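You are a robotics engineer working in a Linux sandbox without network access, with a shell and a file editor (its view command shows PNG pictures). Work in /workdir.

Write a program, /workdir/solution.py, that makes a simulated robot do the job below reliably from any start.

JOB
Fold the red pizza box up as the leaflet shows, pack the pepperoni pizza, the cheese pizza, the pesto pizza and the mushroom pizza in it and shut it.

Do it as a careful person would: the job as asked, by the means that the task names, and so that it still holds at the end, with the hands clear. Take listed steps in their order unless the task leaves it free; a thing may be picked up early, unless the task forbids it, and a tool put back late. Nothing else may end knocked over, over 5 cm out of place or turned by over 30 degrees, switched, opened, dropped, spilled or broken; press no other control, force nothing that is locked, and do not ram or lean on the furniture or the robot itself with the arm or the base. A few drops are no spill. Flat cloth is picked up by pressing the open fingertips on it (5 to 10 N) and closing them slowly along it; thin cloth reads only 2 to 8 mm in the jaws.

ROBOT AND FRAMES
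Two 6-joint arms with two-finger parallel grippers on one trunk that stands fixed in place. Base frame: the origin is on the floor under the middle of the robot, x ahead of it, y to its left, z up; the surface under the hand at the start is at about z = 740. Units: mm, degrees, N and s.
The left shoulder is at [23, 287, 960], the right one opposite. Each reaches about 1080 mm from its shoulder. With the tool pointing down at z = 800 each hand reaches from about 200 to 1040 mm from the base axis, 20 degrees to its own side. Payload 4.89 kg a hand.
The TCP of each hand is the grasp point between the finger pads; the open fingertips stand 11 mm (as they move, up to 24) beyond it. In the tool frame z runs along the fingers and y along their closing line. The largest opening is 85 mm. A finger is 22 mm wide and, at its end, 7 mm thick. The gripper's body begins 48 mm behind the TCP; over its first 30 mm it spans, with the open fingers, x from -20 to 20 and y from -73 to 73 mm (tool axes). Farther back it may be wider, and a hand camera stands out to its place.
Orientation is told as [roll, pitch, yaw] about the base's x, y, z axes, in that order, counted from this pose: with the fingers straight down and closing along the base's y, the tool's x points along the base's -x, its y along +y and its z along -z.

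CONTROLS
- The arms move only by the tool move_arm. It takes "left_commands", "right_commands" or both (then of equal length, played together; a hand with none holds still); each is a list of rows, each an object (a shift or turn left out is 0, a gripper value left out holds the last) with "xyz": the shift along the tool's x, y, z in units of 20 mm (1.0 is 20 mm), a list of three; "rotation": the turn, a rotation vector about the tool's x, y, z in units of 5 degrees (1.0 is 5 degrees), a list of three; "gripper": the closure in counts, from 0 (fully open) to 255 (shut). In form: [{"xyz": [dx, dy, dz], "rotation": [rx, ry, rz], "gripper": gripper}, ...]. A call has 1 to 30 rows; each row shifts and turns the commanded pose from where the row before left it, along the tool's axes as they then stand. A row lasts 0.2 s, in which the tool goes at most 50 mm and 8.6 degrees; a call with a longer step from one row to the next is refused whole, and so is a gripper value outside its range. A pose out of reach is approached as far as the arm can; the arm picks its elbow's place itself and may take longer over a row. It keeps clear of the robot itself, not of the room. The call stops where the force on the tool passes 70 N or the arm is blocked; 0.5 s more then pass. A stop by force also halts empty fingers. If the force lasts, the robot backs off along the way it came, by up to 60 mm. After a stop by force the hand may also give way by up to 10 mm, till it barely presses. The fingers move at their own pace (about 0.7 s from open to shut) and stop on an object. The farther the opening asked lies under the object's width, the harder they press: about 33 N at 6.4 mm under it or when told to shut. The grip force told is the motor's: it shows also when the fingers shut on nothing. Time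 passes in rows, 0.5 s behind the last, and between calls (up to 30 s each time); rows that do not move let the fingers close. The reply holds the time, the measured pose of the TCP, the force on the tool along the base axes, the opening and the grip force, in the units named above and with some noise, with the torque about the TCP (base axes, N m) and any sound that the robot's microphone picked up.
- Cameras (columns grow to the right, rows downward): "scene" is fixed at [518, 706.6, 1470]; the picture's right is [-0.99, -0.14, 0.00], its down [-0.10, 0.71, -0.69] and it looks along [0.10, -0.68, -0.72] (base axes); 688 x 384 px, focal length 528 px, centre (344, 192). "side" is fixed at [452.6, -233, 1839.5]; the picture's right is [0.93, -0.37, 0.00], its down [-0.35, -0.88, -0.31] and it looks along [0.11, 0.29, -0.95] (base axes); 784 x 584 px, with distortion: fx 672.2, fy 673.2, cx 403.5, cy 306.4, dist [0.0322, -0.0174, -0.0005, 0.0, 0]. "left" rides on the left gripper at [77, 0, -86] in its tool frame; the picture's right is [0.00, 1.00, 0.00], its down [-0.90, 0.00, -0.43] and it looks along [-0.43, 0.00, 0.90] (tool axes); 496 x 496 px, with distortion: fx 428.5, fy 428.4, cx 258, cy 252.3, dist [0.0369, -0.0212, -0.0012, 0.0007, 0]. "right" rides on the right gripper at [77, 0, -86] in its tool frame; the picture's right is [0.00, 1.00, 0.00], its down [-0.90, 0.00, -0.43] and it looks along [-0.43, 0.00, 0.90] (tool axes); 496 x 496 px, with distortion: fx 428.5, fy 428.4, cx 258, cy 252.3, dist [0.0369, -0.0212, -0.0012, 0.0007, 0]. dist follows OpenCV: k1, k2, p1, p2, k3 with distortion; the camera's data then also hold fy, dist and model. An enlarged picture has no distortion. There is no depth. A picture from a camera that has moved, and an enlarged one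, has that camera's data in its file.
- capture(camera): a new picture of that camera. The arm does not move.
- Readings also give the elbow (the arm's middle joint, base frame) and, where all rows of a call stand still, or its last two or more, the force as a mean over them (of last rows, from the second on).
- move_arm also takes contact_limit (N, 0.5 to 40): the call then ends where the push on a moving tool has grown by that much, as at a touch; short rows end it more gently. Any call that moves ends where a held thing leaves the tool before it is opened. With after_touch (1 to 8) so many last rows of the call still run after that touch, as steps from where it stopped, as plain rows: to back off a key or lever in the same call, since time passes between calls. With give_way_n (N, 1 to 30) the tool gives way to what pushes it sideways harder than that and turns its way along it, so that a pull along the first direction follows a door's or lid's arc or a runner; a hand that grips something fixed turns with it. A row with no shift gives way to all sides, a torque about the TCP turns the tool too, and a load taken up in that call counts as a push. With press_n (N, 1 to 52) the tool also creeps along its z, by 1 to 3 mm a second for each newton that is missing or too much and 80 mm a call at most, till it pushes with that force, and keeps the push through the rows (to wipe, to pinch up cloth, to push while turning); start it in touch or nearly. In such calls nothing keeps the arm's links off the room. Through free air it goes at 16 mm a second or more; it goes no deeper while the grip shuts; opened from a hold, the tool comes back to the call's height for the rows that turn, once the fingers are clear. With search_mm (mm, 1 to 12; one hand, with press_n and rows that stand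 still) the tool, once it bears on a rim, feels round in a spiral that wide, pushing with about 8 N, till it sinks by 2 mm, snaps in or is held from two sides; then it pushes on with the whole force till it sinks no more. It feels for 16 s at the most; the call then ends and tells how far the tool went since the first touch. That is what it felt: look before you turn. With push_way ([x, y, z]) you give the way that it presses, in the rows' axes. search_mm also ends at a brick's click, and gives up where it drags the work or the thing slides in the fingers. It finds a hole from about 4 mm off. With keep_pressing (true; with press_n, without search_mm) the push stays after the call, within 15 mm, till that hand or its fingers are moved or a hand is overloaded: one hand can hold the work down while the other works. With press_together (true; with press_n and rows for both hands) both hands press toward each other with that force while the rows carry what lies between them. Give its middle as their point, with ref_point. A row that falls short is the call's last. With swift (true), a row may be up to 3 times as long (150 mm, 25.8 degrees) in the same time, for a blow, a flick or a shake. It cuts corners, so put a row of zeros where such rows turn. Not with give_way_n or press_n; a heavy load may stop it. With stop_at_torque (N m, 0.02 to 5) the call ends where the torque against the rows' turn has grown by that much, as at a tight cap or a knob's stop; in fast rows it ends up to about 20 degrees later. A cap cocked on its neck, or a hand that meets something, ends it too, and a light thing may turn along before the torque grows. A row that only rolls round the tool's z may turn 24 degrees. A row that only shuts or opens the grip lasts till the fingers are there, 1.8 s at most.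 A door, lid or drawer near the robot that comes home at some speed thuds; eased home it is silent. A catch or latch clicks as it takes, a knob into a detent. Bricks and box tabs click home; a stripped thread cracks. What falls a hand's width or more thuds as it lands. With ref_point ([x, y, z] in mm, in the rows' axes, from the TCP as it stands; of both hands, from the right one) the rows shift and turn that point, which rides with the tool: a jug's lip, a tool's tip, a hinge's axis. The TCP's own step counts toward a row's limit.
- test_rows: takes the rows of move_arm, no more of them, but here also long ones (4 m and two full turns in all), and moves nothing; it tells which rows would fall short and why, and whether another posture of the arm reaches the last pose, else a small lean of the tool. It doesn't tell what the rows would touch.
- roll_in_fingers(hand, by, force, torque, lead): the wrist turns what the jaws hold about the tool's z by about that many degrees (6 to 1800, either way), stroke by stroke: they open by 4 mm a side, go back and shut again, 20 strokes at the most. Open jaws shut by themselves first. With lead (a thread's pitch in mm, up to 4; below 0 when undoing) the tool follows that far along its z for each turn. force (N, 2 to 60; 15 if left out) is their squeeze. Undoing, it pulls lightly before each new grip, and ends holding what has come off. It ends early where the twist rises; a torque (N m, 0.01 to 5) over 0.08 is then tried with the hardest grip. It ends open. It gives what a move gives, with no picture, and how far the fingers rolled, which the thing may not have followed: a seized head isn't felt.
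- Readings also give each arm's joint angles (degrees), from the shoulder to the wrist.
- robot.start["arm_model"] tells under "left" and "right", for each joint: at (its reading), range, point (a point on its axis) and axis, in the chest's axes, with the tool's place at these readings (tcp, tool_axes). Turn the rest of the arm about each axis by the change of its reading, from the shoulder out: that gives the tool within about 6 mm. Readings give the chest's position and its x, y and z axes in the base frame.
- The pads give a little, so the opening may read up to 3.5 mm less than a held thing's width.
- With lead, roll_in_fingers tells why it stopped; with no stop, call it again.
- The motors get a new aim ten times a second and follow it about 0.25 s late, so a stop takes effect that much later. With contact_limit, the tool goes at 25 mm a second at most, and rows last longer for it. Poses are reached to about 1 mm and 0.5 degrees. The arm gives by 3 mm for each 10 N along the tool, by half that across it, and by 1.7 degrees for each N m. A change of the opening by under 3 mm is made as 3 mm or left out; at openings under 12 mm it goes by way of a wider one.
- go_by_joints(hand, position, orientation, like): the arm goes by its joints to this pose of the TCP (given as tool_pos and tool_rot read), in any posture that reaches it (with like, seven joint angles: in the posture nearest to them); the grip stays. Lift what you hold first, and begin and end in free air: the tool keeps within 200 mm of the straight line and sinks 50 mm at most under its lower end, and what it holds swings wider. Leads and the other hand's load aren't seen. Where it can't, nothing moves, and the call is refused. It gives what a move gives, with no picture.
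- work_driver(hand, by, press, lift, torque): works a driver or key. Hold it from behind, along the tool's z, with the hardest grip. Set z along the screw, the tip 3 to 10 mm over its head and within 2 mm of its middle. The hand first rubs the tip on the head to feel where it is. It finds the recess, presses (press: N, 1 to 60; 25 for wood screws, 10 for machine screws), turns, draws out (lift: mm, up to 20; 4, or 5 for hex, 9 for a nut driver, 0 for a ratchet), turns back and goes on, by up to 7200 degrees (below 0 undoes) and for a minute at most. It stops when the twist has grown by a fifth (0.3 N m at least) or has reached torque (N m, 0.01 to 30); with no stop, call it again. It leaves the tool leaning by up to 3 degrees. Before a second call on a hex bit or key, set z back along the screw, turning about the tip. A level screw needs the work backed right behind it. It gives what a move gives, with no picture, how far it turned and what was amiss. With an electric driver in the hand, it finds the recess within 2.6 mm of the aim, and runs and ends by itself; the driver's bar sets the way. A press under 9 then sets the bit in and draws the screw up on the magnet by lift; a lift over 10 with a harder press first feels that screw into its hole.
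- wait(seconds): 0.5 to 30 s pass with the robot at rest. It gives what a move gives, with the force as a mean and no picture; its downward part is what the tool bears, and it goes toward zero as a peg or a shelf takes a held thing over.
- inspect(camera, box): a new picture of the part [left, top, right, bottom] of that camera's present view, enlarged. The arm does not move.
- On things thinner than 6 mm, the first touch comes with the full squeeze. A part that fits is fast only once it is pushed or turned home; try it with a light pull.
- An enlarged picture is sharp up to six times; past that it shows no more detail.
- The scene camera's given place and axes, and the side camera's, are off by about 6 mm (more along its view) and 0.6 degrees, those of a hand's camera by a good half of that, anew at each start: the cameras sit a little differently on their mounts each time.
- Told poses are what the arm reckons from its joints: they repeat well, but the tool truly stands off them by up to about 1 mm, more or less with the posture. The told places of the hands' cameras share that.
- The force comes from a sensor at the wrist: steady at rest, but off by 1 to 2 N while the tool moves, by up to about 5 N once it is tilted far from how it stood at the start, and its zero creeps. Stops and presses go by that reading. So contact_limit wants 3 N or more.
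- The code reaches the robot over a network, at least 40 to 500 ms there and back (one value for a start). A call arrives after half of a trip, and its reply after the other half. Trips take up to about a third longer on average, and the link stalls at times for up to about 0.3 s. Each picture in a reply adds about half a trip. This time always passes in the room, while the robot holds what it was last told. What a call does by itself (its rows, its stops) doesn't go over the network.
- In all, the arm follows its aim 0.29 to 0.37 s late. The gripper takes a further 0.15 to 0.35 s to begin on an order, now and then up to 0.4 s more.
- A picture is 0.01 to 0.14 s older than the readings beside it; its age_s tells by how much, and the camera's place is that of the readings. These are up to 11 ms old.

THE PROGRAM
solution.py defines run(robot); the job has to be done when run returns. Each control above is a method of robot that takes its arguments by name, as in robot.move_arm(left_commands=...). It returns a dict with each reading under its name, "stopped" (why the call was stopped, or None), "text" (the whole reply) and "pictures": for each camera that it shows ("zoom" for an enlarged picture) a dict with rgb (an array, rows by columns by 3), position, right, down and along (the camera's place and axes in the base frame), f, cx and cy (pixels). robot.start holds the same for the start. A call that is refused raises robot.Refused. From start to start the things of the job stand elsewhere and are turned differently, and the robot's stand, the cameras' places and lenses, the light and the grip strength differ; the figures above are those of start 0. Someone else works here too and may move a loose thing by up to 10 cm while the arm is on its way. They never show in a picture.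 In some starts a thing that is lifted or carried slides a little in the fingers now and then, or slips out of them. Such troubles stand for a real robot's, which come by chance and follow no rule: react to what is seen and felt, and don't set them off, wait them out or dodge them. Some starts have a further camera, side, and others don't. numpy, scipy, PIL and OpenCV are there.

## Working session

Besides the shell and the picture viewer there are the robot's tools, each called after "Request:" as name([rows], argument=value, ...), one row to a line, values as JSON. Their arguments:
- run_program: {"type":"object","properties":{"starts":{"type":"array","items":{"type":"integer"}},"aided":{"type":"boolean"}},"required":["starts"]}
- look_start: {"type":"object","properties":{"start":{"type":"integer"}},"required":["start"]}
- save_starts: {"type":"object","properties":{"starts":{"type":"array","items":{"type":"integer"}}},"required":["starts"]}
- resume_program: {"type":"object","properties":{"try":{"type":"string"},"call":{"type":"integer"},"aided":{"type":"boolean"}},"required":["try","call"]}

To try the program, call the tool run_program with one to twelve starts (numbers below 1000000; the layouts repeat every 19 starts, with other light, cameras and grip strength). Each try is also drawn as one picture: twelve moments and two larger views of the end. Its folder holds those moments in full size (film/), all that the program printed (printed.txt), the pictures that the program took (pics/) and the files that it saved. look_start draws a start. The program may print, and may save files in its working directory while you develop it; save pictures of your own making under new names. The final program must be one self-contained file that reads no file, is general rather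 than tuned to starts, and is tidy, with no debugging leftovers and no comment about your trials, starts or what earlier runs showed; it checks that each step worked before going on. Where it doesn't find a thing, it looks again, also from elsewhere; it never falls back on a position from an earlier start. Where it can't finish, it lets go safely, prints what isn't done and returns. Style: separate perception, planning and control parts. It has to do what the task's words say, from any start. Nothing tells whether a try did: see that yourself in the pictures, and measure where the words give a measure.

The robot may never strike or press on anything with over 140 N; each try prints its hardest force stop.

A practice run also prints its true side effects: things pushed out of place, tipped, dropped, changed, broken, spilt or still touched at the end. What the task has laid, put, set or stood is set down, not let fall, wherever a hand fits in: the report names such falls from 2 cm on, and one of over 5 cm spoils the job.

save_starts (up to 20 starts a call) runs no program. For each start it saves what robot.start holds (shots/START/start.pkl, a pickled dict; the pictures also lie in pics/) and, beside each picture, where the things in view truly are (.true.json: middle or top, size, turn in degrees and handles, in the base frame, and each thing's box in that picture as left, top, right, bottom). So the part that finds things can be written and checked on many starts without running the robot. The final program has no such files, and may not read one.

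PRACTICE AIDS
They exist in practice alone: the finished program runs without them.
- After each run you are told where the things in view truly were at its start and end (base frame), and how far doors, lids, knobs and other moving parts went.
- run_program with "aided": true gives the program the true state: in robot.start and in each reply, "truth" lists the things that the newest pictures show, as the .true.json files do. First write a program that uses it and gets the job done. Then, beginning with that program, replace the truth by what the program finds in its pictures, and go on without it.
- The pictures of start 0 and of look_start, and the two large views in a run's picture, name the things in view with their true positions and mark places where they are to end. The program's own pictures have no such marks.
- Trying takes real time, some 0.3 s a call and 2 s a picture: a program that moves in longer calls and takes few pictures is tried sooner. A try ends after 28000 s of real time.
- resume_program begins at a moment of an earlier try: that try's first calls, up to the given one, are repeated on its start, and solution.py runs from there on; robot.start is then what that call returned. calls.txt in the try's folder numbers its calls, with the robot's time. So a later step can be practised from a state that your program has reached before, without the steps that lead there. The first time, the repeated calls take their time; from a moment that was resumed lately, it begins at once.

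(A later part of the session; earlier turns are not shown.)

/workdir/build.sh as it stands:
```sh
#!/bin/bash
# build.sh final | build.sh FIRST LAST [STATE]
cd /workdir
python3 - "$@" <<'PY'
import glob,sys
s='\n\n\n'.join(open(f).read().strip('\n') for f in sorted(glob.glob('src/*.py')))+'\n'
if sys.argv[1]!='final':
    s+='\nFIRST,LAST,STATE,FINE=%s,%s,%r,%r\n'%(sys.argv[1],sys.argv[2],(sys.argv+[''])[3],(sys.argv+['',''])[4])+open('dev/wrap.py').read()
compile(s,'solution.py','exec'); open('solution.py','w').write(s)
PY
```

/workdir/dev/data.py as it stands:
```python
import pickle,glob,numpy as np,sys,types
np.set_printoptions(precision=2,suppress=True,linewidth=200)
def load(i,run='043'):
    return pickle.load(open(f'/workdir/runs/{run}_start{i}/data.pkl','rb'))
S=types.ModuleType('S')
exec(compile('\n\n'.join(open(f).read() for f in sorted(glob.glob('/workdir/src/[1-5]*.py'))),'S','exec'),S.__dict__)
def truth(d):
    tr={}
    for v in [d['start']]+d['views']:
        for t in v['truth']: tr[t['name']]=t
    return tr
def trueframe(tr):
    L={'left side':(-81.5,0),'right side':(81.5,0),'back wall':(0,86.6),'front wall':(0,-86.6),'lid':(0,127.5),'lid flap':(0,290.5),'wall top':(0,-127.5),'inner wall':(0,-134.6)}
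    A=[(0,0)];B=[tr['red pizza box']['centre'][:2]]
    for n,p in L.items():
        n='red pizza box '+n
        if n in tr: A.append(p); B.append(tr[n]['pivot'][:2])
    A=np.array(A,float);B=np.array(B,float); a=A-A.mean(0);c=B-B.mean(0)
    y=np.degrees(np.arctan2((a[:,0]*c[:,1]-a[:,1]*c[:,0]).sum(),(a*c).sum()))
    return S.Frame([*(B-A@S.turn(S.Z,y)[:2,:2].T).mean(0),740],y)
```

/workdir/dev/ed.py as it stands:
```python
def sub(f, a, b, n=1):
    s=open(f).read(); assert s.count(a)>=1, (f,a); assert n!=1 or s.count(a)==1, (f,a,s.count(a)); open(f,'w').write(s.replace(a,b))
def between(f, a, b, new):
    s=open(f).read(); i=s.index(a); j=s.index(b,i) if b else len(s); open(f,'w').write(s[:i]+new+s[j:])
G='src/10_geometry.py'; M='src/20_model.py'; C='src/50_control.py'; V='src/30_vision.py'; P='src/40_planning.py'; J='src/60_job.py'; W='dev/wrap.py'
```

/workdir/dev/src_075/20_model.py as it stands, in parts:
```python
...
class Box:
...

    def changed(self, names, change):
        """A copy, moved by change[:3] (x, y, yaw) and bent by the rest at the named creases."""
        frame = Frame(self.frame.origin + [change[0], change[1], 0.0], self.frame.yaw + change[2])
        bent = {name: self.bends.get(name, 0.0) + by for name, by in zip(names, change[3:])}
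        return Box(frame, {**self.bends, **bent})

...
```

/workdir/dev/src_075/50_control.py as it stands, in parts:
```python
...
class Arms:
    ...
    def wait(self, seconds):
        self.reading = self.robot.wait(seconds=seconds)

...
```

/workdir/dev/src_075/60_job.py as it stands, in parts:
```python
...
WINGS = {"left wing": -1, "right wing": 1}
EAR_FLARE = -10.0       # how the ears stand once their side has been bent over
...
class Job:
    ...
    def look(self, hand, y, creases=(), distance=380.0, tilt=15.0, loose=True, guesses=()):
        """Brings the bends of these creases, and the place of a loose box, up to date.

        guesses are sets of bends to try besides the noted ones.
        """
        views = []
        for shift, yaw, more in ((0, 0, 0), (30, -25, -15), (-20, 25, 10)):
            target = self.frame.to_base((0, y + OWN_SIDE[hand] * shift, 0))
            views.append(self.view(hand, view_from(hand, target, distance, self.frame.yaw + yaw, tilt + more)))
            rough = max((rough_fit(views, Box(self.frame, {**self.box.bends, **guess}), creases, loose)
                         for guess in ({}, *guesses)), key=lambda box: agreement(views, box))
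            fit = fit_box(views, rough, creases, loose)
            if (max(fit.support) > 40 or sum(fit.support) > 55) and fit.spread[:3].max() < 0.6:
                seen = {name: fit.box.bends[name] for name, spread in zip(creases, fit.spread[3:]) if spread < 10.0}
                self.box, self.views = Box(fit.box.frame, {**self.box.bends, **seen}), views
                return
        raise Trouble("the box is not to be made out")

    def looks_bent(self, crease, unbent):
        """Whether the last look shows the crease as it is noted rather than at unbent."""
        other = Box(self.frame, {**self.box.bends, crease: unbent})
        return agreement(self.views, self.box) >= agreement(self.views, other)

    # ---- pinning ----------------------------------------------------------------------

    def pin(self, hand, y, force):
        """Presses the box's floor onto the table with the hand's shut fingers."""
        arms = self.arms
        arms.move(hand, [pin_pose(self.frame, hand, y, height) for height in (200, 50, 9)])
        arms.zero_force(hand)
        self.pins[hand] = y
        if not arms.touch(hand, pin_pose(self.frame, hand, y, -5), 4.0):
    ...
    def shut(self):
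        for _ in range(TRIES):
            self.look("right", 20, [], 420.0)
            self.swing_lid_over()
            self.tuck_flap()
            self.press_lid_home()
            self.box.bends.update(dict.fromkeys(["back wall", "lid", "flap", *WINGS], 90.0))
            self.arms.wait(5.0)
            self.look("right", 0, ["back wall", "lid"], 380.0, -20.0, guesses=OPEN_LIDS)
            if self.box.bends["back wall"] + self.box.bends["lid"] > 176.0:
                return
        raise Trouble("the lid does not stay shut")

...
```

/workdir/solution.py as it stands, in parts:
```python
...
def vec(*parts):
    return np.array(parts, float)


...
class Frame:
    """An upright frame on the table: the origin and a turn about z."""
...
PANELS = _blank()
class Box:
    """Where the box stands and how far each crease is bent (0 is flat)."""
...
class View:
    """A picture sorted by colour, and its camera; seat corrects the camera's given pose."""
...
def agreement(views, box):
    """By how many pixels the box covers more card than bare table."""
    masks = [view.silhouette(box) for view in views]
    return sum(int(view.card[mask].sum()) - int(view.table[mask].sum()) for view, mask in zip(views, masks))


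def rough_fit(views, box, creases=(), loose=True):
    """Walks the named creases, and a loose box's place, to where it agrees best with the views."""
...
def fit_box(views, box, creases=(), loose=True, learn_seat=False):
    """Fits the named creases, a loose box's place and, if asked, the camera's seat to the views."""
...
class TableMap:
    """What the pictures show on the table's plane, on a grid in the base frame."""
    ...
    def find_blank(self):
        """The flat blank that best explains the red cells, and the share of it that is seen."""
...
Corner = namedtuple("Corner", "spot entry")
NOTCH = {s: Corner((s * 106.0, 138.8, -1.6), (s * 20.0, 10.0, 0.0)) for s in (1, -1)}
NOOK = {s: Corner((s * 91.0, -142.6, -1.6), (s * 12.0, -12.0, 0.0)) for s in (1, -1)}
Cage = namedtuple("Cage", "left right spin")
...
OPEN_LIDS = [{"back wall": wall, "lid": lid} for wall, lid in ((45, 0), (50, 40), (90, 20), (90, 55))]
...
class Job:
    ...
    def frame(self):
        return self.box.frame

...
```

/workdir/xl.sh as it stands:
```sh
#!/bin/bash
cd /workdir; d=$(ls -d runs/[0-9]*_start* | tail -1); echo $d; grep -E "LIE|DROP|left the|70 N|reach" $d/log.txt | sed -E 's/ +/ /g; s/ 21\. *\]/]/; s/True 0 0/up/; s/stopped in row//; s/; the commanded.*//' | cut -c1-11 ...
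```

View /workdir/dev/m.png

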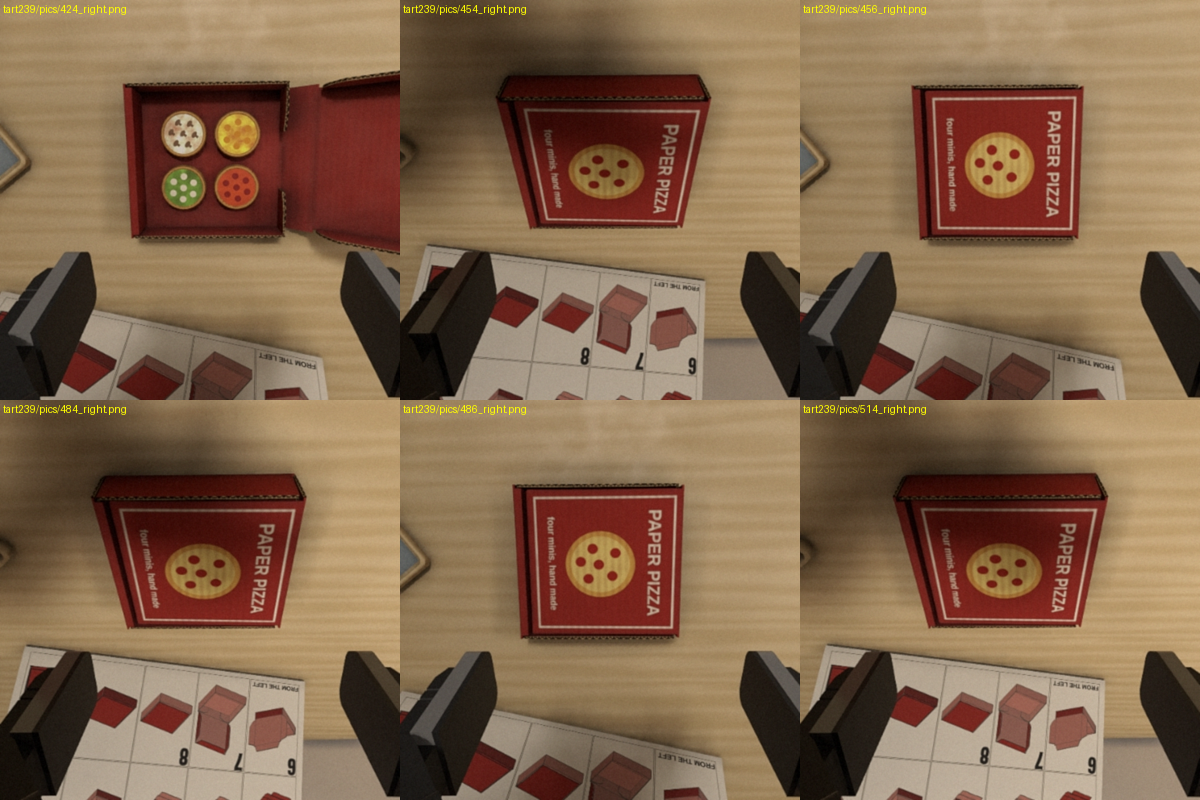

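```bash
cd /workdir && cat dev/t_shut.py; ls runs/075_start239/pics/*.png | head -40 | xargs -n1 basename | tr '\n' ' '
```

```text
import sys,json,pickle,glob; sys.path.insert(0,'dev')
from data import *
from PIL import Image
def pic(f):
    p=json.load(open(f[:-3]+'json')); p={k:np.array(v) if isinstance(v,list) else v for k,v in p.items()}
    p['rgb']=np.array(Image.open(f).convert('RGB')); return p
if __name__=='__main__':
  for s in (3,4,6):
    st=pickle.load(open(f'runs/059_start{s}/state10.pkl','rb')); seat=st[0]['seats']['right']
    v=[S.View(pic(sorted(glob.glob(f'runs/059_start{s}/pics/*right.png'))[-1]),seat)]
    b={**st[1][2],**dict.fromkeys(["back wall", "lid", "flap","left wing","right wing"], 90.0)}; cr=['back wall','lid']
    R=[S.rough_fit(v,S.Box(S.Frame(*st[1][:2]),{**b,**g}),cr) for g in [{}]+[{"back wall": wall, "lid": lid} for wall, lid in ((45, 0), (50, 40), (90, 20), (90, 55))]]
    print([(S.agreement(v,r),round(r.bends['back wall']),round(r.bends['lid'])) for r in R])
    f=S.fit_box(v,max(R,key=lambda r:S.agreement(v,r)),cr); print(s,[f.box.bends[c] for c in cr],f.spread,f.support)
000_left.png 000_right.png 000_scene.png 000_side.png 002_left.png 003_right.png 006_left.png 007_right.png 011_left.png 013_left.png 016_left.png 018_left.png 021_left.png 023_left.png 027_left.png 054_right.png 057_right.png 059_right.png 062_right.png 064_right.png 066_right.png 071_left.png 073_left.png 075_left.png 078_left.png 080_left.png 082_left.png 091_left.png 105_left.png 119_left.png 135_left.png 141_left.png 149_right.png 161_right.png 177_right.png 187_right.png 198_right.png 224_right.png 231_left.png 241_left.png 
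```

```bash
cd /workdir && cat > dev/t_shut2.py <<'E'
import sys,json,glob,re,os,pickle
import numpy as np
from PIL import Image
exec(open('/workdir/solution.py').read().split('# ---------------- development')[0])
np.set_printoptions(precision=1,suppress=True,linewidth=200)
def load(f):
    j=json.load(open(f[:-4]+'.json')); p={k:(np.array(v) if isinstance(v,list) else v) for k,v in j.items()}; p['rgb']=np.array(Image.open(f).convert('RGB')); return p
def seat_of(d):
    """seat of the right camera from the last run of six consecutive right pictures early on"""
    c='/workdir/dev/seats.pkl'; C=pickle.load(open(c,'rb')) if os.path.exists(c) else {}
    if d in C: return C[d]
    F=sorted(glob.glob(d+'/pics/*.png')); F=[f for f in F if int(os.path.basename(f)[:3])<200]
    run=None
    for i in range(len(F)-11):
        if all('right' in f for f in F[i:i+6]) and all('left' in f for f in F[i+6:i+12]): run=F[i:i+6]
    views=[View(load(f),np.zeros(6)) for f in run]
    box,_=TableMap(views,740.).find_blank()
    fit=fit_box(views,rough_fit(views[2:3],box),learn_seat=True)
    C[d]=(fit.seat,fit.box.frame.origin,fit.box.frame.yaw); pickle.dump(C,open(c,'wb')); return C[d]
B={**dict.fromkeys(PANELS,90.0),'floor':0.}
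if __name__=='__main__':
  for d in sys.argv[1:]:
    seat,o,yaw=seat_of(d)
    F=[f for f in sorted(glob.glob(d+'/pics/*right.png'))[-7:] if load(f)['along'][2]>-0.75]
    for f in F:
        v=[View(load(f),seat)]; cr=['back wall','lid']
        R=[rough_fit(v,Box(Frame(o,yaw),{**B,**g}),cr) for g in [{}]+OPEN_LIDS]
        r=max(R,key=lambda r:agreement(v,r)); fit=fit_box(v,r,cr)
        print(f[5:],[(agreement(v,r),round(r.bends['back wall']),round(r.bends['lid'])) for r in R][:2], vec(*[fit.box.bends[c] for c in cr]),fit.spread,fit.support)
E
python3 dev/t_shut2.py runs/075_start2*
```

```text
075_start228/pics/462_right.png [(16689, 107, 73), (10720, 79, 34)] [126.3  49.3] [0.3 0.2 0.2 0.8 0.6] [102]
075_start228/pics/493_right.png [(15350, 92, 90), (7198, 83, 17)] [86.4 71.3] [1.1 0.2 0.1 0.3 0.8] [110]
075_start229/pics/452_right.png [(26147, 90, 90), (18189, 93, 17)] [86.9 68. ] [0.2 0.1 0.1 0.2 0.8] [147]
075_start230/pics/456_right.png [(18264, 90, 90), (12416, 87, 17)] [86.4 92.1] [0.3 0.1 0.1 0.3 0.3] [177]
075_start231/pics/429_right.png [(22785, 90, 90), (10412, 79, 17)] [86.7 91.8] [0.3 0.1 0.1 0.3 0.3] [186]
075_start232/pics/458_right.png [(20762, 90, 90), (12708, 93, 17)] [86.7 91.9] [0.3 0.2 0.1 0.3 0.3] [166]
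075_start233/pics/444_right.png [(20754, 92, 90), (18975, 81, 31)] [87.  92.4] [0.2 0.1 0.1 0.3 0.3] [152]
075_start234/pics/449_right.png [(21372, 107, 73), (9421, 79, 17)] [126.8  63.5] [ 0.3  0.1  0.1 10.5  5.7] [94]
075_start235/pics/452_right.png [(19878, 92, 90), (17716, 81, 29)] [86.7 92.5] [0.2 0.1 0.1 0.3 0.3] [163]
075_start236/pics/468_right.png [(18755, 90, 90), (14653, 79, 34)] [86.9 91.7] [0.3 0.1 0.1 0.3 0.3] [191]
075_start237/pics/481_right.png [(20658, 90, 90), (15631, 79, 25)] [86.8 68.8] [0.2 0.2 0.1 0.3 1. ] [121]
075_start238/pics/436_right.png [(21007, 90, 90), (13176, 83, 17)] [86.4 92.7] [0.3 0.1 0.1 0.3 0.4] [153]
075_start239/pics/454_right.png [(16337, 111, 69), (10311, 79, 21)] [86.7 91.7] [0.3 0.1 0.1 0.3 0.3] [182]
075_start239/pics/484_right.png [(17068, 111, 69), (9698, 79, 17)] [86.7 91.8] [0.3 0.1 0.1 0.3 0.3] [179]
075_start239/pics/514_right.png [(16956, 107, 73), (10887, 81, 17)] [124.   51.5] [0.3 0.2 0.2 0.5 0.5] [123]
```

```bash
cd /workdir && grep -n "guesses\|OPEN_LIDS\|looks_bent" src/*.py; sed -n 292,312p src/60_job.py; cat > dev/t_shut3.py <<'E'
import sys; sys.path.insert(0,'dev')
exec(open('dev/t_shut2.py').read().split("if __name__")[0])
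rng=np.random.default_rng(0)
L=[(87,93),(87,89),(87,86),(87,80),(87,70),(87,55),(87,30),(70,55),(50,55),(50,30),(45,0)]
print(L)
for d in sys.argv[1:]:
    seat,o,yaw=seat_of(d)
    F=[f for f in sorted(glob.glob(d+'/pics/*right.png'))[-7:] if load(f)['along'][2]>-0.75]
    for f in F:
        v=[View(load(f),seat)]
        for k in range(2):
            fr=Frame(o+k*vec(*rng.normal(0,6,2),0),yaw+k*rng.normal(0,2))
            R=[rough_fit(v,Box(fr,{**B,'back wall':w,'lid':l})) for w,l in L]
            r=max(R,key=lambda r:agreement(v,r)); fit=fit_box(v,r)
            A=[agreement(v,Box(fit.box.frame,{**B,'back wall':w,'lid':l})) for w,l in L]
            print(f[9:],(r.bends['back wall'],r.bends['lid']),fit.box.frame.origin[:2],round(fit.box.frame.yaw,1),fit.spread.max().round(2),fit.support,[a-A[0] for a in A[1:]])
E
python3 dev/t_shut3.py runs/075_start2*
```

```text
src/60_job.py:10:OPEN_LIDS = [{"back wall": wall, "lid": lid} for wall, lid in ((45, 0), (50, 40), (90, 20), (90, 55))]
src/60_job.py:65:    def look(self, hand, y, creases=(), distance=380.0, tilt=15.0, loose=True, guesses=()):
src/60_job.py:68:        guesses are sets of bends to try besides the noted ones.
src/60_job.py:75:                         for guess in ({}, *guesses)), key=lambda box: agreement(views, box))
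src/60_job.py:83:    def looks_bent(self, crease, unbent):
src/60_job.py:221:            todo = {name: s for name, s in todo.items() if not self.looks_bent(name, EAR_FLARE)}
src/60_job.py:609:            self.look("right", 0, ["back wall", "lid"], 380.0, -20.0, guesses=OPEN_LIDS)

    def raise_back_wall(self):
        """Creases the back wall by the lid, which is left standing out at a slope."""
        arms = self.arms
        self.park("right")
        self.unpin("left")
        self.look("right", 0, list(SIDES), 420.0)
        self.pin("right", 60, PIN_FORCE)
        slope = self.look_at_lid()
        for attempt in range(2 * TRIES):
            if slope < 8.0:
                self.lift("left", back_lift(self.frame), min(12.0 + 2.0 * attempt, 16.0), 54)
                arms.move("left", [self.frame.place((-150, 170, 200), DOWN)])
                self.box.bends["back wall"] = 20.0
            else:
                arms.move("left", [lid_carry_pose(self.frame, r, a)
                                   for r, a in ((300, 50), (280, 20), (260, 5), (215, 5))])
                arms.move("left", [lid_carry_pose(self.frame, 215, a) for a in (*sweep(5, 84, 6), 88, 92, 96, 100)])
                arms.wait(6.0)
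                arms.move("left", [lid_carry_pose(self.frame, 215, a) for a in sweep(100, 36, 8)]
                          + [lid_carry_pose(self.frame, 280, 36), lid_carry_pose(self.frame, 330, 55)])
[(87, 93), (87, 89), (87, 86), (87, 80), (87, 70), (87, 55), (87, 30), (70, 55), (50, 55), (50, 30), (45, 0)]
start228/pics/462_right.png (87, 93) [608.8  81.1] -0.5 0.31 [133] [-411, -1030, -2431, -4982, -9368, -8801, -12746, -14620, -23741, -24052]
start228/pics/462_right.png (87, 93) [608.8  81.1] -0.5 0.31 [133] [-411, -1030, -2431, -4982, -9368, -8801, -12746, -14620, -23741, -24052]
start228/pics/493_right.png (87, 93) [608.7  80.9] -0.5 0.31 [123] [-373, -1004, -2400, -5054, -9577, -9084, -12843, -14408, -24305, -24736]
start228/pics/493_right.png (87, 93) [608.7  80.9] -0.5 0.31 [125] [-373, -1004, -2400, -5054, -9562, -9086, -12843, -14408, -24291, -24735]
start229/pics/452_right.png (87, 93) [588.  124.8] -1.9 0.16 [145] [-423, -1060, -2514, -5171, -8995, -9122, -12570, -17967, -22489, -22636]
start229/pics/452_right.png (87, 93) [588.  124.8] -1.9 0.16 [146] [-423, -1060, -2514, -5171, -8995, -9121, -12536, -17974, -22497, -22636]
start230/pics/456_right.png (87, 93) [590.2  36.8] -2.9 0.26 [138] [-365, -948, -2373, -5085, -9094, -7273, -11620, -13646, -22594, -23024]
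start230/pics/456_right.png (87, 93) [590.2  36.8] -2.9 0.26 [138] [-365, -948, -2373, -5085, -9094, -7273, -11620, -13646, -22594, -23024]
start231/pics/429_right.png (87, 93) [592.4  33.5] -3.4 0.26 [150] [-404, -1079, -2470, -5118, -9678, -9942, -13830, -16179, -23999, -24227]
start231/pics/429_right.png (87, 93) [592.4  33.5] -3.4 0.26 [150] [-404, -1079, -2470, -5118, -9678, -9942, -13830, -16179, -23999, -24227]
start232/pics/458_right.png (87, 93) [589.5  40.3] -1.1 0.26 [152] [-390, -1026, -2389, -4994, -9270, -11018, -14074, -17862, -22731, -22885]
start232/pics/458_right.png (87, 93) [589.5  40.3] -1.1 0.26 [152] [-390, -1026, -2389, -4994, -9270, -11018, -14074, -17862, -22716, -22885]
start233/pics/444_right.png (87, 93) [581.2  95.2] -1.4 0.18 [128] [-486, -1188, -2591, -4413, -5352, -2226, -6273, -10984, -21428, -22889]
start233/pics/444_right.png (87, 93) [581.1  95.3] -1.5 0.17 [138] [-485, -1188, -2591, -4413, -5352, -2232, -6281, -10969, -21413, -22888]
start234/pics/449_right.png (87, 93) [587.4  31.1] -0.3 0.26 [141] [-391, -1056, -2471, -5036, -9608, -11644, -14609, -16762, -24050, -24286]
start234/pics/449_right.png (87, 93) [587.4  31.1] -0.3 0.26 [140] [-391, -1056, -2471, -5036, -9608, -11644, -14609, -16762, -24050, -24286]
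start235/pics/452_right.png (87, 93) [591.3 134.3] -2.7 0.19 [143] [-476, -1105, -2618, -4797, -5743, -2901, -6882, -16459, -22560, -22525]
start235/pics/452_right.png (87, 93) [591.3 134.3] -2.7 0.19 [143] [-476, -1105, -2618, -4797, -5743, -2901, -6882, -16459, -22560, -22525]
start236/pics/468_right.png (87, 93) [589.5  34.7] -3.2 0.26 [146] [-426, -1127, -2521, -5141, -8804, -5321, -10395, -12873, -21274, -21795]
start236/pics/468_right.png (87, 93) [589.5  34.6] -3.1 0.26 [143] [-426, -1127, -2521, -5120, -8804, -5291, -10399, -12764, -21268, -21787]
start237/pics/481_right.png (87, 93) [584.8  48.5] -2.3 0.17 [125] [-432, -1122, -2580, -5032, -7063, -4973, -9254, -13198, -23043, -23047]
start237/pics/481_right.png (87, 93) [584.8  48.5] -2.3 0.17 [125] [-432, -1122, -2580, -5032, -7063, -4973, -9254, -13198, -23043, -23047]
start238/pics/436_right.png (87, 93) [568.7  80.2] -1.6 0.25 [151] [-407, -1034, -2426, -4914, -8880, -7191, -11547, -14065, -22067, -22309]
start238/pics/436_right.png (87, 93) [568.6  80.2] -1.6 0.26 [156] [-447, -1078, -2470, -4949, -8920, -7195, -11552, -14090, -22083, -22306]
start239/pics/454_right.png (87, 93) [589.7  68. ] -3.0 0.26 [129] [-336, -956, -2386, -4614, -6582, -5323, -9170, -12860, -23208, -23453]
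start239/pics/454_right.png (87, 93) [589.6  68. ] -2.9 0.26 [133] [-336, -956, -2386, -4614, -6582, -5324, -9165, -12874, -23218, -23525]
start239/pics/484_right.png (87, 93) [589.8  68. ] -2.9 0.26 [131] [-325, -957, -2365, -4695, -6882, -5612, -9325, -12290, -23897, -24328]
start239/pics/484_right.png (87, 93) [589.8  68.1] -2.9 0.26 [139] [-325, -957, -2365, -4664, -6882, -5585, -9353, -12270, -23886, -24328]
start239/pics/514_right.png (87, 93) [589.5  68.3] -3.1 0.26 [131] [-323, -947, -2427, -4650, -6750, -5500, -9294, -12493, -23737, -24111]
start239/pics/514_right.png (87, 93) [589.5  68.4] -3.1 0.26 [140] [-323, -947, -2383, -4651, -6738, -5509, -9232, -12494, -23755, -24069]
```

```bash
cd /workdir && PYTHONPATH=dev python3 - <<'E'
from ed import *
sub(J,'''OPEN_LIDS = [{"back wall": wall, "lid": lid} for wall, lid in ((45, 0), (50, 40), (90, 20), (90, 55))]
''','''SHUT_LID = {"back wall": 87.0, "lid": 93.0, **dict.fromkeys(["flap", *WINGS], 90.0)}
OPEN_LIDS = [{"back wall": wall, "lid": lid} for wall, lid in
             ((87, 88), (87, 80), (87, 70), (87, 55), (87, 30), (70, 55), (50, 55), (50, 30), (45, 0))]
''')
sub(M,'''    def changed(self, names, change):''','''    def bent(self, bends):
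        """A copy with these bends in place of the noted ones."""
        return Box(self.frame, {**self.bends, **bends})

    def changed(self, names, change):''')
sub(J,'''            rough = max((rough_fit(views, Box(self.frame, {**self.box.bends, **guess}), creases, loose)
                         for guess in ({}, *guesses)), key=lambda box: agreement(views, box))
''','''            rough = max((rough_fit(views, self.box.bent(guess), creases, loose) for guess in ({}, *guesses)),
                        key=partial(agreement, views))
''')
between(J,'''    def looks_bent(self, crease, unbent):''','''    # ---- pinning''','''    def looks_otherwise(self, guesses):
        """Whether one of these sets of bends suits the last look better than the noted ones; if so, notes it."""
        noted = self.box
        self.box = max([noted, *map(noted.bent, guesses)], key=partial(agreement, self.views))
        return self.box is not noted

''')
sub(J,'''if not self.looks_bent(name, EAR_FLARE)}''','''if self.looks_otherwise([{name: EAR_FLARE}])}''')
sub(J,'''            self.box.bends.update(dict.fromkeys(["back wall", "lid", "flap", *WINGS], 90.0))
            self.arms.wait(5.0)
            self.look("right", 0, ["back wall", "lid"], 380.0, -20.0, guesses=OPEN_LIDS)
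            if self.box.bends["back wall"] + self.box.bends["lid"] > 176.0:
                return
''','''            self.box.bends.update(SHUT_LID)
            self.arms.wait(5.0)
            self.look("right", 0, [], 380.0, -20.0, guesses=OPEN_LIDS)
            if not self.looks_otherwise(OPEN_LIDS):
                return
''')
E
grep -n "def look_at_lid" -A8 src/60_job.py; sed -n 80,120p dev/wrap.py; ./build.sh 0 10
```

```text
292:    def look_at_lid(self, creases=()):
293-        self.look("left", 140, ["back wall", "lid", *SIDES, *creases], 450.0)
294-        return self.box.bends["back wall"] + self.box.bends["lid"]
295-
296-    def raise_back_wall(self):
297-        """Creases the back wall by the lid, which is left standing out at a slope."""
298-        arms = self.arms
299-        self.park("right")
300-        self.unpin("left")
    if FIRST:
        d, b, aim, self.arms.unloaded, n = pickle.load(open('/workdir/runs/%s/state%d.pkl' % (STATE, FIRST), 'rb')); NCALL[0] += n
        vars(self).update(d); self.box = Box(Frame(b[0], b[1]), b[2]); self.arms.aim = {h: Pose(*p) for h, p in aim.items()}
    return out
Job.steps = steps
_main = run
def run(robot):
    spy = Spy(robot)
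    if 'left_tool_pos' not in robot.start: spy.start = spy.wait(seconds=0.5)
    _main(spy)
```

Request:
run_program(starts=[233,235], aided=true)

```text
start 233: the program ran to its end; ended at 1101 s after 404 calls; force stops 1, the hardest at 70 N; side effects: none; picture: runs/076_start233/film.png
truly, at the start (base frame, mm): red pizza box middle [417.0, 113.0, 741.0], turned -33.0 degrees; pepperoni pizza middle [382.0, -188.0, 753.0], turned -86.0 degrees; red pizza box inside top [418.0, 114.0, 743.0], turned -33.0 degrees; cheese pizza middle [388.0, -276.0, 753.0], turned -46.0 degrees; pesto pizza middle [470.0, -183.0, 753.0], turned -6.0 degrees; mushroom pizza middle [476.0, -271.0, 753.0], turned 34.0 degrees; red pizza box right back ear middle [560.0, 146.0, 741.0], turned to 0.0 degrees (shut 90.0, open 0.0); red pizza box right side middle [502.0, 57.0, 741.0], turned to 0.0 degrees (shut 90.0, open 0.0); red pizza box back wall middle [476.0, 202.0, 741.0], turned to -0.0 degrees (shut 90.0, open 0.0); red pizza box right lid wing middle [610.0, 239.0, 741.0], turned to 0.0 degrees (shut 90.0, open 0.0); red pizza box lid middle [531.0, 288.0, 741.0], turned to 0.0 degrees (shut 90.0, open 0.0); red pizza box left back ear middle [390.0, 258.0, 741.0], turned to 0.0 degrees (shut 90.0, open 0.0); red pizza box right front ear middle [443.0, -34.0, 741.0], turned to -0.0 degrees (shut 90.0, open 0.0); pizza project tray middle [429.0, -229.0, 748.0], turned -86.0 degrees; red pizza box left side middle [331.0, 169.0, 741.0], turned to 0.0 degrees (shut 90.0, open 0.0); red pizza box front wall middle [358.0, 23.0, 741.0], turned to -0.0 degrees (shut 90.0, open 0.0)
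truly, at the end (base frame, mm): red pizza box middle [580.0, 96.0, 741.0], turned -2.0 degrees; pepperoni pizza middle [612.0, 127.0, 751.0], turned -87.0 degrees; red pizza box inside top [580.0, 98.0, 743.0], turned -2.0 degrees; cheese pizza middle [550.0, 128.0, 751.0], turned -46.0 degrees; pesto pizza middle [612.0, 64.0, 751.0], turned -37.0 degrees; mushroom pizza middle [549.0, 65.0, 751.0], turned 34.0 degrees; red pizza box left lid wing middle [503.0, 103.0, 765.0], turned to 89.8 degrees (shut 90.0, open 0.0); red pizza box left side middle [498.0, 99.0, 762.0], turned to 89.3 degrees (shut 90.0, open 0.0); red pizza box lid middle [580.0, 103.0, 781.0], turned to 94.3 degrees (shut 90.0, open 0.0); red pizza box left back ear middle [524.0, 181.0, 762.0], turned to 89.3 degrees (shut 90.0, open 0.0); red pizza box wall top middle [577.0, 13.0, 782.0], turned to 91.3 degrees (shut 90.0, open 0.0); red pizza box left front ear middle [521.0, 14.0, 762.0], turned to 89.5 degrees (shut 90.0, open 0.0); red pizza box lid flap middle [577.0, 21.0, 763.0], turned to 85.2 degrees (shut 90.0, open 0.0); red pizza box inner wall middle [577.0, 16.0, 762.0], turned to 87.8 degrees (shut 90.0, open 0.0); red pizza box back wall middle [582.0, 184.0, 762.0], turned to 87.0 degrees (shut 90.0, open 0.0); red pizza box front wall middle [577.0, 9.0, 762.0], turned to 89.3 degrees (shut 90.0, open 0.0)
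truly, parts that move: red pizza box right back ear turns from 90 (shut) to 0 (open) degrees: 0 at the start, -19.4 to 149.4 on the way, 89.3 at the end; red pizza box right side turns from 90 (shut) to 0 (open) degrees: 0 at the start, 0 to 142.9 on the way, 89.3 at the end; red pizza box back wall turns from 90 (shut) to 0 (open) degrees: -0 at the start, -0 to 90.6 on the way, 87 at the end; red pizza box right lid wing turns from 90 (shut) to 0 (open) degrees: 0 at the start, 0 to 162 on the way, 95.9 at the end; red pizza box lid turns from 90 (shut) to 0 (open) degrees: 0 at the start, -3.8 to 94.3 on the way, 94.3 at the end; red pizza box left back ear turns from 90 (shut) to 0 (open) degrees: 0 at the start, -38.1 to 150.5 on the way, 89.3 at the end; red pizza box right front ear turns from 90 (shut) to 0 (open) degrees: -0 at the start, -19.5 to 150.8 on the way, 89.5 at the end; red pizza box left side turns from 90 (shut) to 0 (open) degrees: 0 at the start, 0 to 148.8 on the way, 89.3 at the end
The box is folded, packed and shut.

start 235: the program ran to its end; ended at 1100 s after 398 calls; force stops 2, the hardest at 70 N; side effects: none; picture: runs/076_start235/film.png
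truly, at the start (base frame, mm): red pizza box middle [419.0, 130.0, 741.0], turned -28.0 degrees; pepperoni pizza middle [498.0, -228.0, 753.0], turned -2.0 degrees; red pizza box inside top [420.0, 131.0, 743.0], turned -28.0 degrees; cheese pizza middle [586.0, -231.0, 753.0], turned 38.0 degrees; pesto pizza middle [501.0, -140.0, 753.0], turned 78.0 degrees; mushroom pizza middle [589.0, -143.0, 753.0], turned 118.0 degrees; red pizza box right side middle [509.0, 82.0, 741.0], turned to 0.0 degrees (shut 90.0, open 0.0); red pizza box right back ear middle [559.0, 176.0, 741.0], turned to 0.0 degrees (shut 90.0, open 0.0); red pizza box right front ear middle [458.0, -14.0, 741.0], turned to -0.0 degrees (shut 90.0, open 0.0); pizza project tray middle [543.0, -185.0, 748.0], turned -2.0 degrees; red pizza box back wall middle [470.0, 224.0, 741.0], turned to -0.0 degrees (shut 90.0, open 0.0); red pizza box right lid wing middle [601.0, 273.0, 741.0], turned to 0.0 degrees (shut 90.0, open 0.0); red pizza box front wall middle [369.0, 35.0, 741.0], turned to -0.0 degrees (shut 90.0, open 0.0); red pizza box wall top middle [357.0, 14.0, 741.0], turned to -0.0 degrees (shut 90.0, open 0.0); red pizza box lid middle [518.0, 314.0, 741.0], turned to 0.0 degrees (shut 90.0, open 0.0); red pizza box inner wall middle [346.0, -7.0, 741.0], turned to 0.0 degrees (shut 90.0, open 0.0)
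truly, at the end (base frame, mm): red pizza box middle [591.0, 136.0, 741.0], turned -1.0 degrees; pepperoni pizza middle [622.0, 167.0, 751.0], turned 8.0 degrees; red pizza box inside top [591.0, 138.0, 743.0], turned -1.0 degrees; cheese pizza middle [561.0, 169.0, 751.0], turned 48.0 degrees; pesto pizza middle [622.0, 103.0, 751.0], turned 78.0 degrees; mushroom pizza middle [559.0, 105.0, 751.0], turned 128.0 degrees; red pizza box left lid wing middle [514.0, 142.0, 766.0], turned to 90.0 degrees (shut 90.0, open 0.0); red pizza box left side middle [509.0, 137.0, 762.0], turned to 89.1 degrees (shut 90.0, open 0.0); red pizza box lid middle [591.0, 143.0, 782.0], turned to 93.6 degrees (shut 90.0, open 0.0); red pizza box left back ear middle [534.0, 220.0, 762.0], turned to 89.3 degrees (shut 90.0, open 0.0); red pizza box wall top middle [590.0, 52.0, 783.0], turned to 89.9 degrees (shut 90.0, open 0.0); red pizza box left front ear middle [534.0, 54.0, 762.0], turned to 89.5 degrees (shut 90.0, open 0.0); red pizza box lid flap middle [590.0, 61.0, 765.0], turned to 85.8 degrees (shut 90.0, open 0.0); red pizza box inner wall middle [590.0, 56.0, 762.0], turned to 89.2 degrees (shut 90.0, open 0.0); red pizza box back wall middle [593.0, 224.0, 762.0], turned to 86.9 degrees (shut 90.0, open 0.0); red pizza box front wall middle [590.0, 49.0, 762.0], turned to 89.3 degrees (shut 90.0, open 0.0)
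truly, parts that move: red pizza box right side turns from 90 (shut) to 0 (open) degrees: 0 at the start, 0 to 144.9 on the way, 89.1 at the end; red pizza box right back ear turns from 90 (shut) to 0 (open) degrees: 0 at the start, -25 to 149.2 on the way, 89.3 at the end; red pizza box right front ear turns from 90 (shut) to 0 (open) degrees: -0 at the start, -25.1 to 152.1 on the way, 89.5 at the end; red pizza box back wall turns from 90 (shut) to 0 (open) degrees: -0 at the start, -0 to 90.6 on the way, 86.9 at the end; red pizza box right lid wing turns from 90 (shut) to 0 (open) degrees: 0 at the start, 0 to 152.7 on the way, 90.4 at the end; red pizza box front wall turns from 90 (shut) to 0 (open) degrees: -0 at the start, -0 to 90.7 on the way, 89.3 at the end; red pizza box wall top turns from 90 (shut) to 0 (open) degrees: -0 at the start, -0 to 97.8 on the way, 89.9 at the end; red pizza box lid turns from 90 (shut) to 0 (open) degrees: 0 at the start, -4.3 to 93.6 on the way, 93.6 at the end
The box is folded, packed and shut.
```

```bash
cd /workdir && for s in 233 235; do echo == $s; grep -B3 -A3 -E "70 N" runs/076_start$s/log.txt | sed -E 's/ +/ /g' | cut -c1-200; done
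```

```text
== 233
 24 touch l [-125.6 150.5 -0.2] [-0.1 -0.3 0. ] 0.0 18.5 box [-0.6 -1.7] -0.1
 # stopped in row 10 (right hand): the force on the tool changed by as much as was asked; the commanded pose now lies on the row's line, as far along as the tool got
 25 touch r [ 103.8 -153. 0. ] [ 0.2 0.4 -0.1] 0.0 18.4 box [-0.6 -1.7] -0.1
 # stopped in row 19 (left hand): the force on the tool passed its limit at 70 N (the readings are from after the stop); the commanded pose is now the measured one
 41 slide l [-107.8 138.1 -0.1] [1.4 4. 6.1] 0.0 18.6 r [ 89.3 -142.4 0. ] [0.1 2.7 4.6] 0.0 18.6 box [144.2 79.4] 32.6
 42 slide l [-118.6 141.9 1.8] [-0.2 -0. -1.2] 0.0 18.6 r [ 95. -148.5 2.1] [-0.2 0.2 -0.8] 0.0 18.5 box [2.4 0.8] -0.3
 43 slide l [-119.3 142.7 145.6] [-1.2 -0.1 -0.1] 0.0 18.5 r [ 95. -148.4 146. ] [ 0.1 0.2 -0.2] 0.0 19.1 box [2.4 0.8] -0.3
== 235
 24 touch l [-125.9 149.5 -0.3] [ 0.4 -0.1 0.4] 0.0 22.0 box [ 0.1 -0.9] -0.0
 # stopped in row 10 (right hand): the force on the tool changed by as much as was asked; the commanded pose now lies on the row's line, as far along as the tool got
 25 touch r [ 103.3 -153.6 -0.8] [-0. 0.2 0.5] 0.0 32.1 box [ 0.1 -0.9] -0.0
 # stopped in row 21 (left hand): the force on the tool passed its limit at 70 N (the readings are from after the stop); the commanded pose is now the measured one
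 # stopped in row 5 (left hand): the force on the tool passed its limit at 70 N (the readings are from after the stop); the commanded pose is now the measured one
 42 slide l [-109.1 137.5 -0.6] [1.3 2. 3.1] 0.0 21.8 r [ 89. -142.4 -1.2] [-0.9 1.6 3.2] 0.0 31.9 box [148. 90.6] 27.8
 43 slide l [-119.3 143. 2.6] [0.8 0. 0. ] 0.0 21.8 r [ 95.1 -149.1 1.7] [-0.1 0.3 -0.1] 0.0 32.3 box [2.6 0.4] -0.3
 44 slide l [-119.5 142.6 146.2] [-0.4 0. 0.2] 0.0 21.9 r [ 95.4 -148.8 145.6] [-0.1 0. 0.2] 0.0 32.1 box [2.6 0.4] -0.4
```

```bash
cd /workdir && for s in 233 235; do echo == $s; sed -n 22,44p runs/076_start$s/calls.txt | awk '{printf "%s:%.1f ", $1, $2-p; p=$2} END {print ""}'; done; cat dev/exp_slide.py | head -40; grep -l "70 N" runs/06[0-9]*/log.txt runs/07*/log.txt 2>/dev/null | while read f; do echo $f $(grep -A3 "70 N" $f | grep -v "#" | head -1 | awk '{print $2}'); done
```

```text
== 233
22:37.6 23:1.8 24:2.5 25:2.6 26:6.7 27:4.3 28:6.9 29:6.7 30:6.8 31:6.8 32:6.8 33:6.8 34:6.7 35:6.8 36:6.8 37:6.8 38:6.8 39:6.8 40:6.8 41:3.6 42:2.3 43:2.0 44:2.8 
== 235
22:38.1 23:1.8 24:2.7 25:2.8 26:4.8 27:6.8 28:1.6 29:6.8 30:6.8 31:6.9 32:6.8 33:6.8 34:6.8 35:6.8 36:6.8 37:6.7 38:6.9 39:6.7 40:6.8 41:6.8 42:5.4 43:2.4 44:2.0 

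def slide(self, route):
    arms, start, grip = self.arms, self.frame, plan_cage(route)
    VAR = {'tilt': np.eye(3)}
    def pose(frame, hand, out, up):
        p = cage_pose(frame, hand, grip, out, up); tip = p.pos + p.rot @ fingertip(); rot = p.rot @ VAR['tilt']
        return Pose(tip - rot @ fingertip(), rot, SHUT)
    def go(frames, out, up, **o):
        return _run0(arms, {h: [pose(f, h, out, up) for f in frames] for h in HANDS}, **o)
    for hand in HANDS:
        arms.move(hand, [within_reach(hand, cage_pose(start, hand, grip, 1, 200)), cage_pose(start, hand, grip, 1, 60)])
    go([start], 1, 12)
    for hand in HANDS: arms.touch(hand, cage_pose(start, hand, grip, 1, -8))
    go([start], 0, 0, step=4.0)
    full = [start] + route
    i = 0
    for name, up, tilt, speed in (('press2', 0, 0, 2.0), ('press3', 0, 0, 3.0), ('press4', 0, 0, 4.5)):
        VAR['tilt'] = turn(vec(.7071, .7071, 0), tilt); n = 0
        for rep in range(4):
            seq = list(range(0, 37, 6))[1:] if rep % 2 == 0 else list(range(30, -1, -6))
            for j in seq:
                for _ in range(5):
                    st = go(full[i:j + 1] if j >= i else full[j:i + 1][::-1], 0, up, step=speed, settle=0)
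                    if not st: break
                    n += 1; log('   STOP', name, rep, j, st[:40])
                    F = tframe(); i = min(range(37), key=lambda k: np.linalg.norm(full[k].to_base((0, -140, 0)) - F.to_base((0, -140, 0))) + np.linalg.norm(full[k].origin - F.origin))
                i = j
            F = tframe()
            log(name, rep, n, *[x for h in HANDS for x in (F.to_local(arms.point(h, fingertip())), arms.force(h))], full[i].to_local(F.origin)[:2], round(wrap(F.yaw - full[i].yaw), 1))
    raise Trouble('end of experiment')
Job.slide = slide

_run1 = _run0
def _run2(self, paths, **kw):
    r = _run1(self, paths, **kw)
    for h in paths:
        p, a = self.pose(h), self.aim[h]
        log('      dev', h, p.pos - a.pos, np.round(Rotation.from_matrix(p.rot @ a.rot.T).as_rotvec(degrees=True), 2).tolist())
    return r
Arms._run = _run2
runs/060_start8/log.txt slide
runs/076_start233/log.txt slide
runs/076_start235/log.txt slide
```

```bash
cd /workdir && grep -n "1\.6" src/*.py; ./build.sh 0 0 && sed -i 's/138.8, -1.6)/138.8, 0.6)/; s/-142.6, -1.6)/-142.6, 0.6)/' solution.py && grep -n "^NOTCH\|^NOOK" solution.py
```

```text
src/30_vision.py:31:        self.card_tone = self.redness + 1.6 * clipped * np.maximum(self.redness - 0.04, 0.0)
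src/40_planning.py:46:NOTCH = {s: Corner((s * 106.0, 138.8, -1.6), (s * 20.0, 10.0, 0.0)) for s in (1, -1)}
src/40_planning.py:47:NOOK = {s: Corner((s * 91.0, -142.6, -1.6), (s * 12.0, -12.0, 0.0)) for s in (1, -1)}
533:NOTCH = {s: Corner((s * 106.0, 138.8, 0.6), (s * 20.0, 10.0, 0.0)) for s in (1, -1)}
534:NOOK = {s: Corner((s * 91.0, -142.6, 0.6), (s * 12.0, -12.0, 0.0)) for s in (1, -1)}
```

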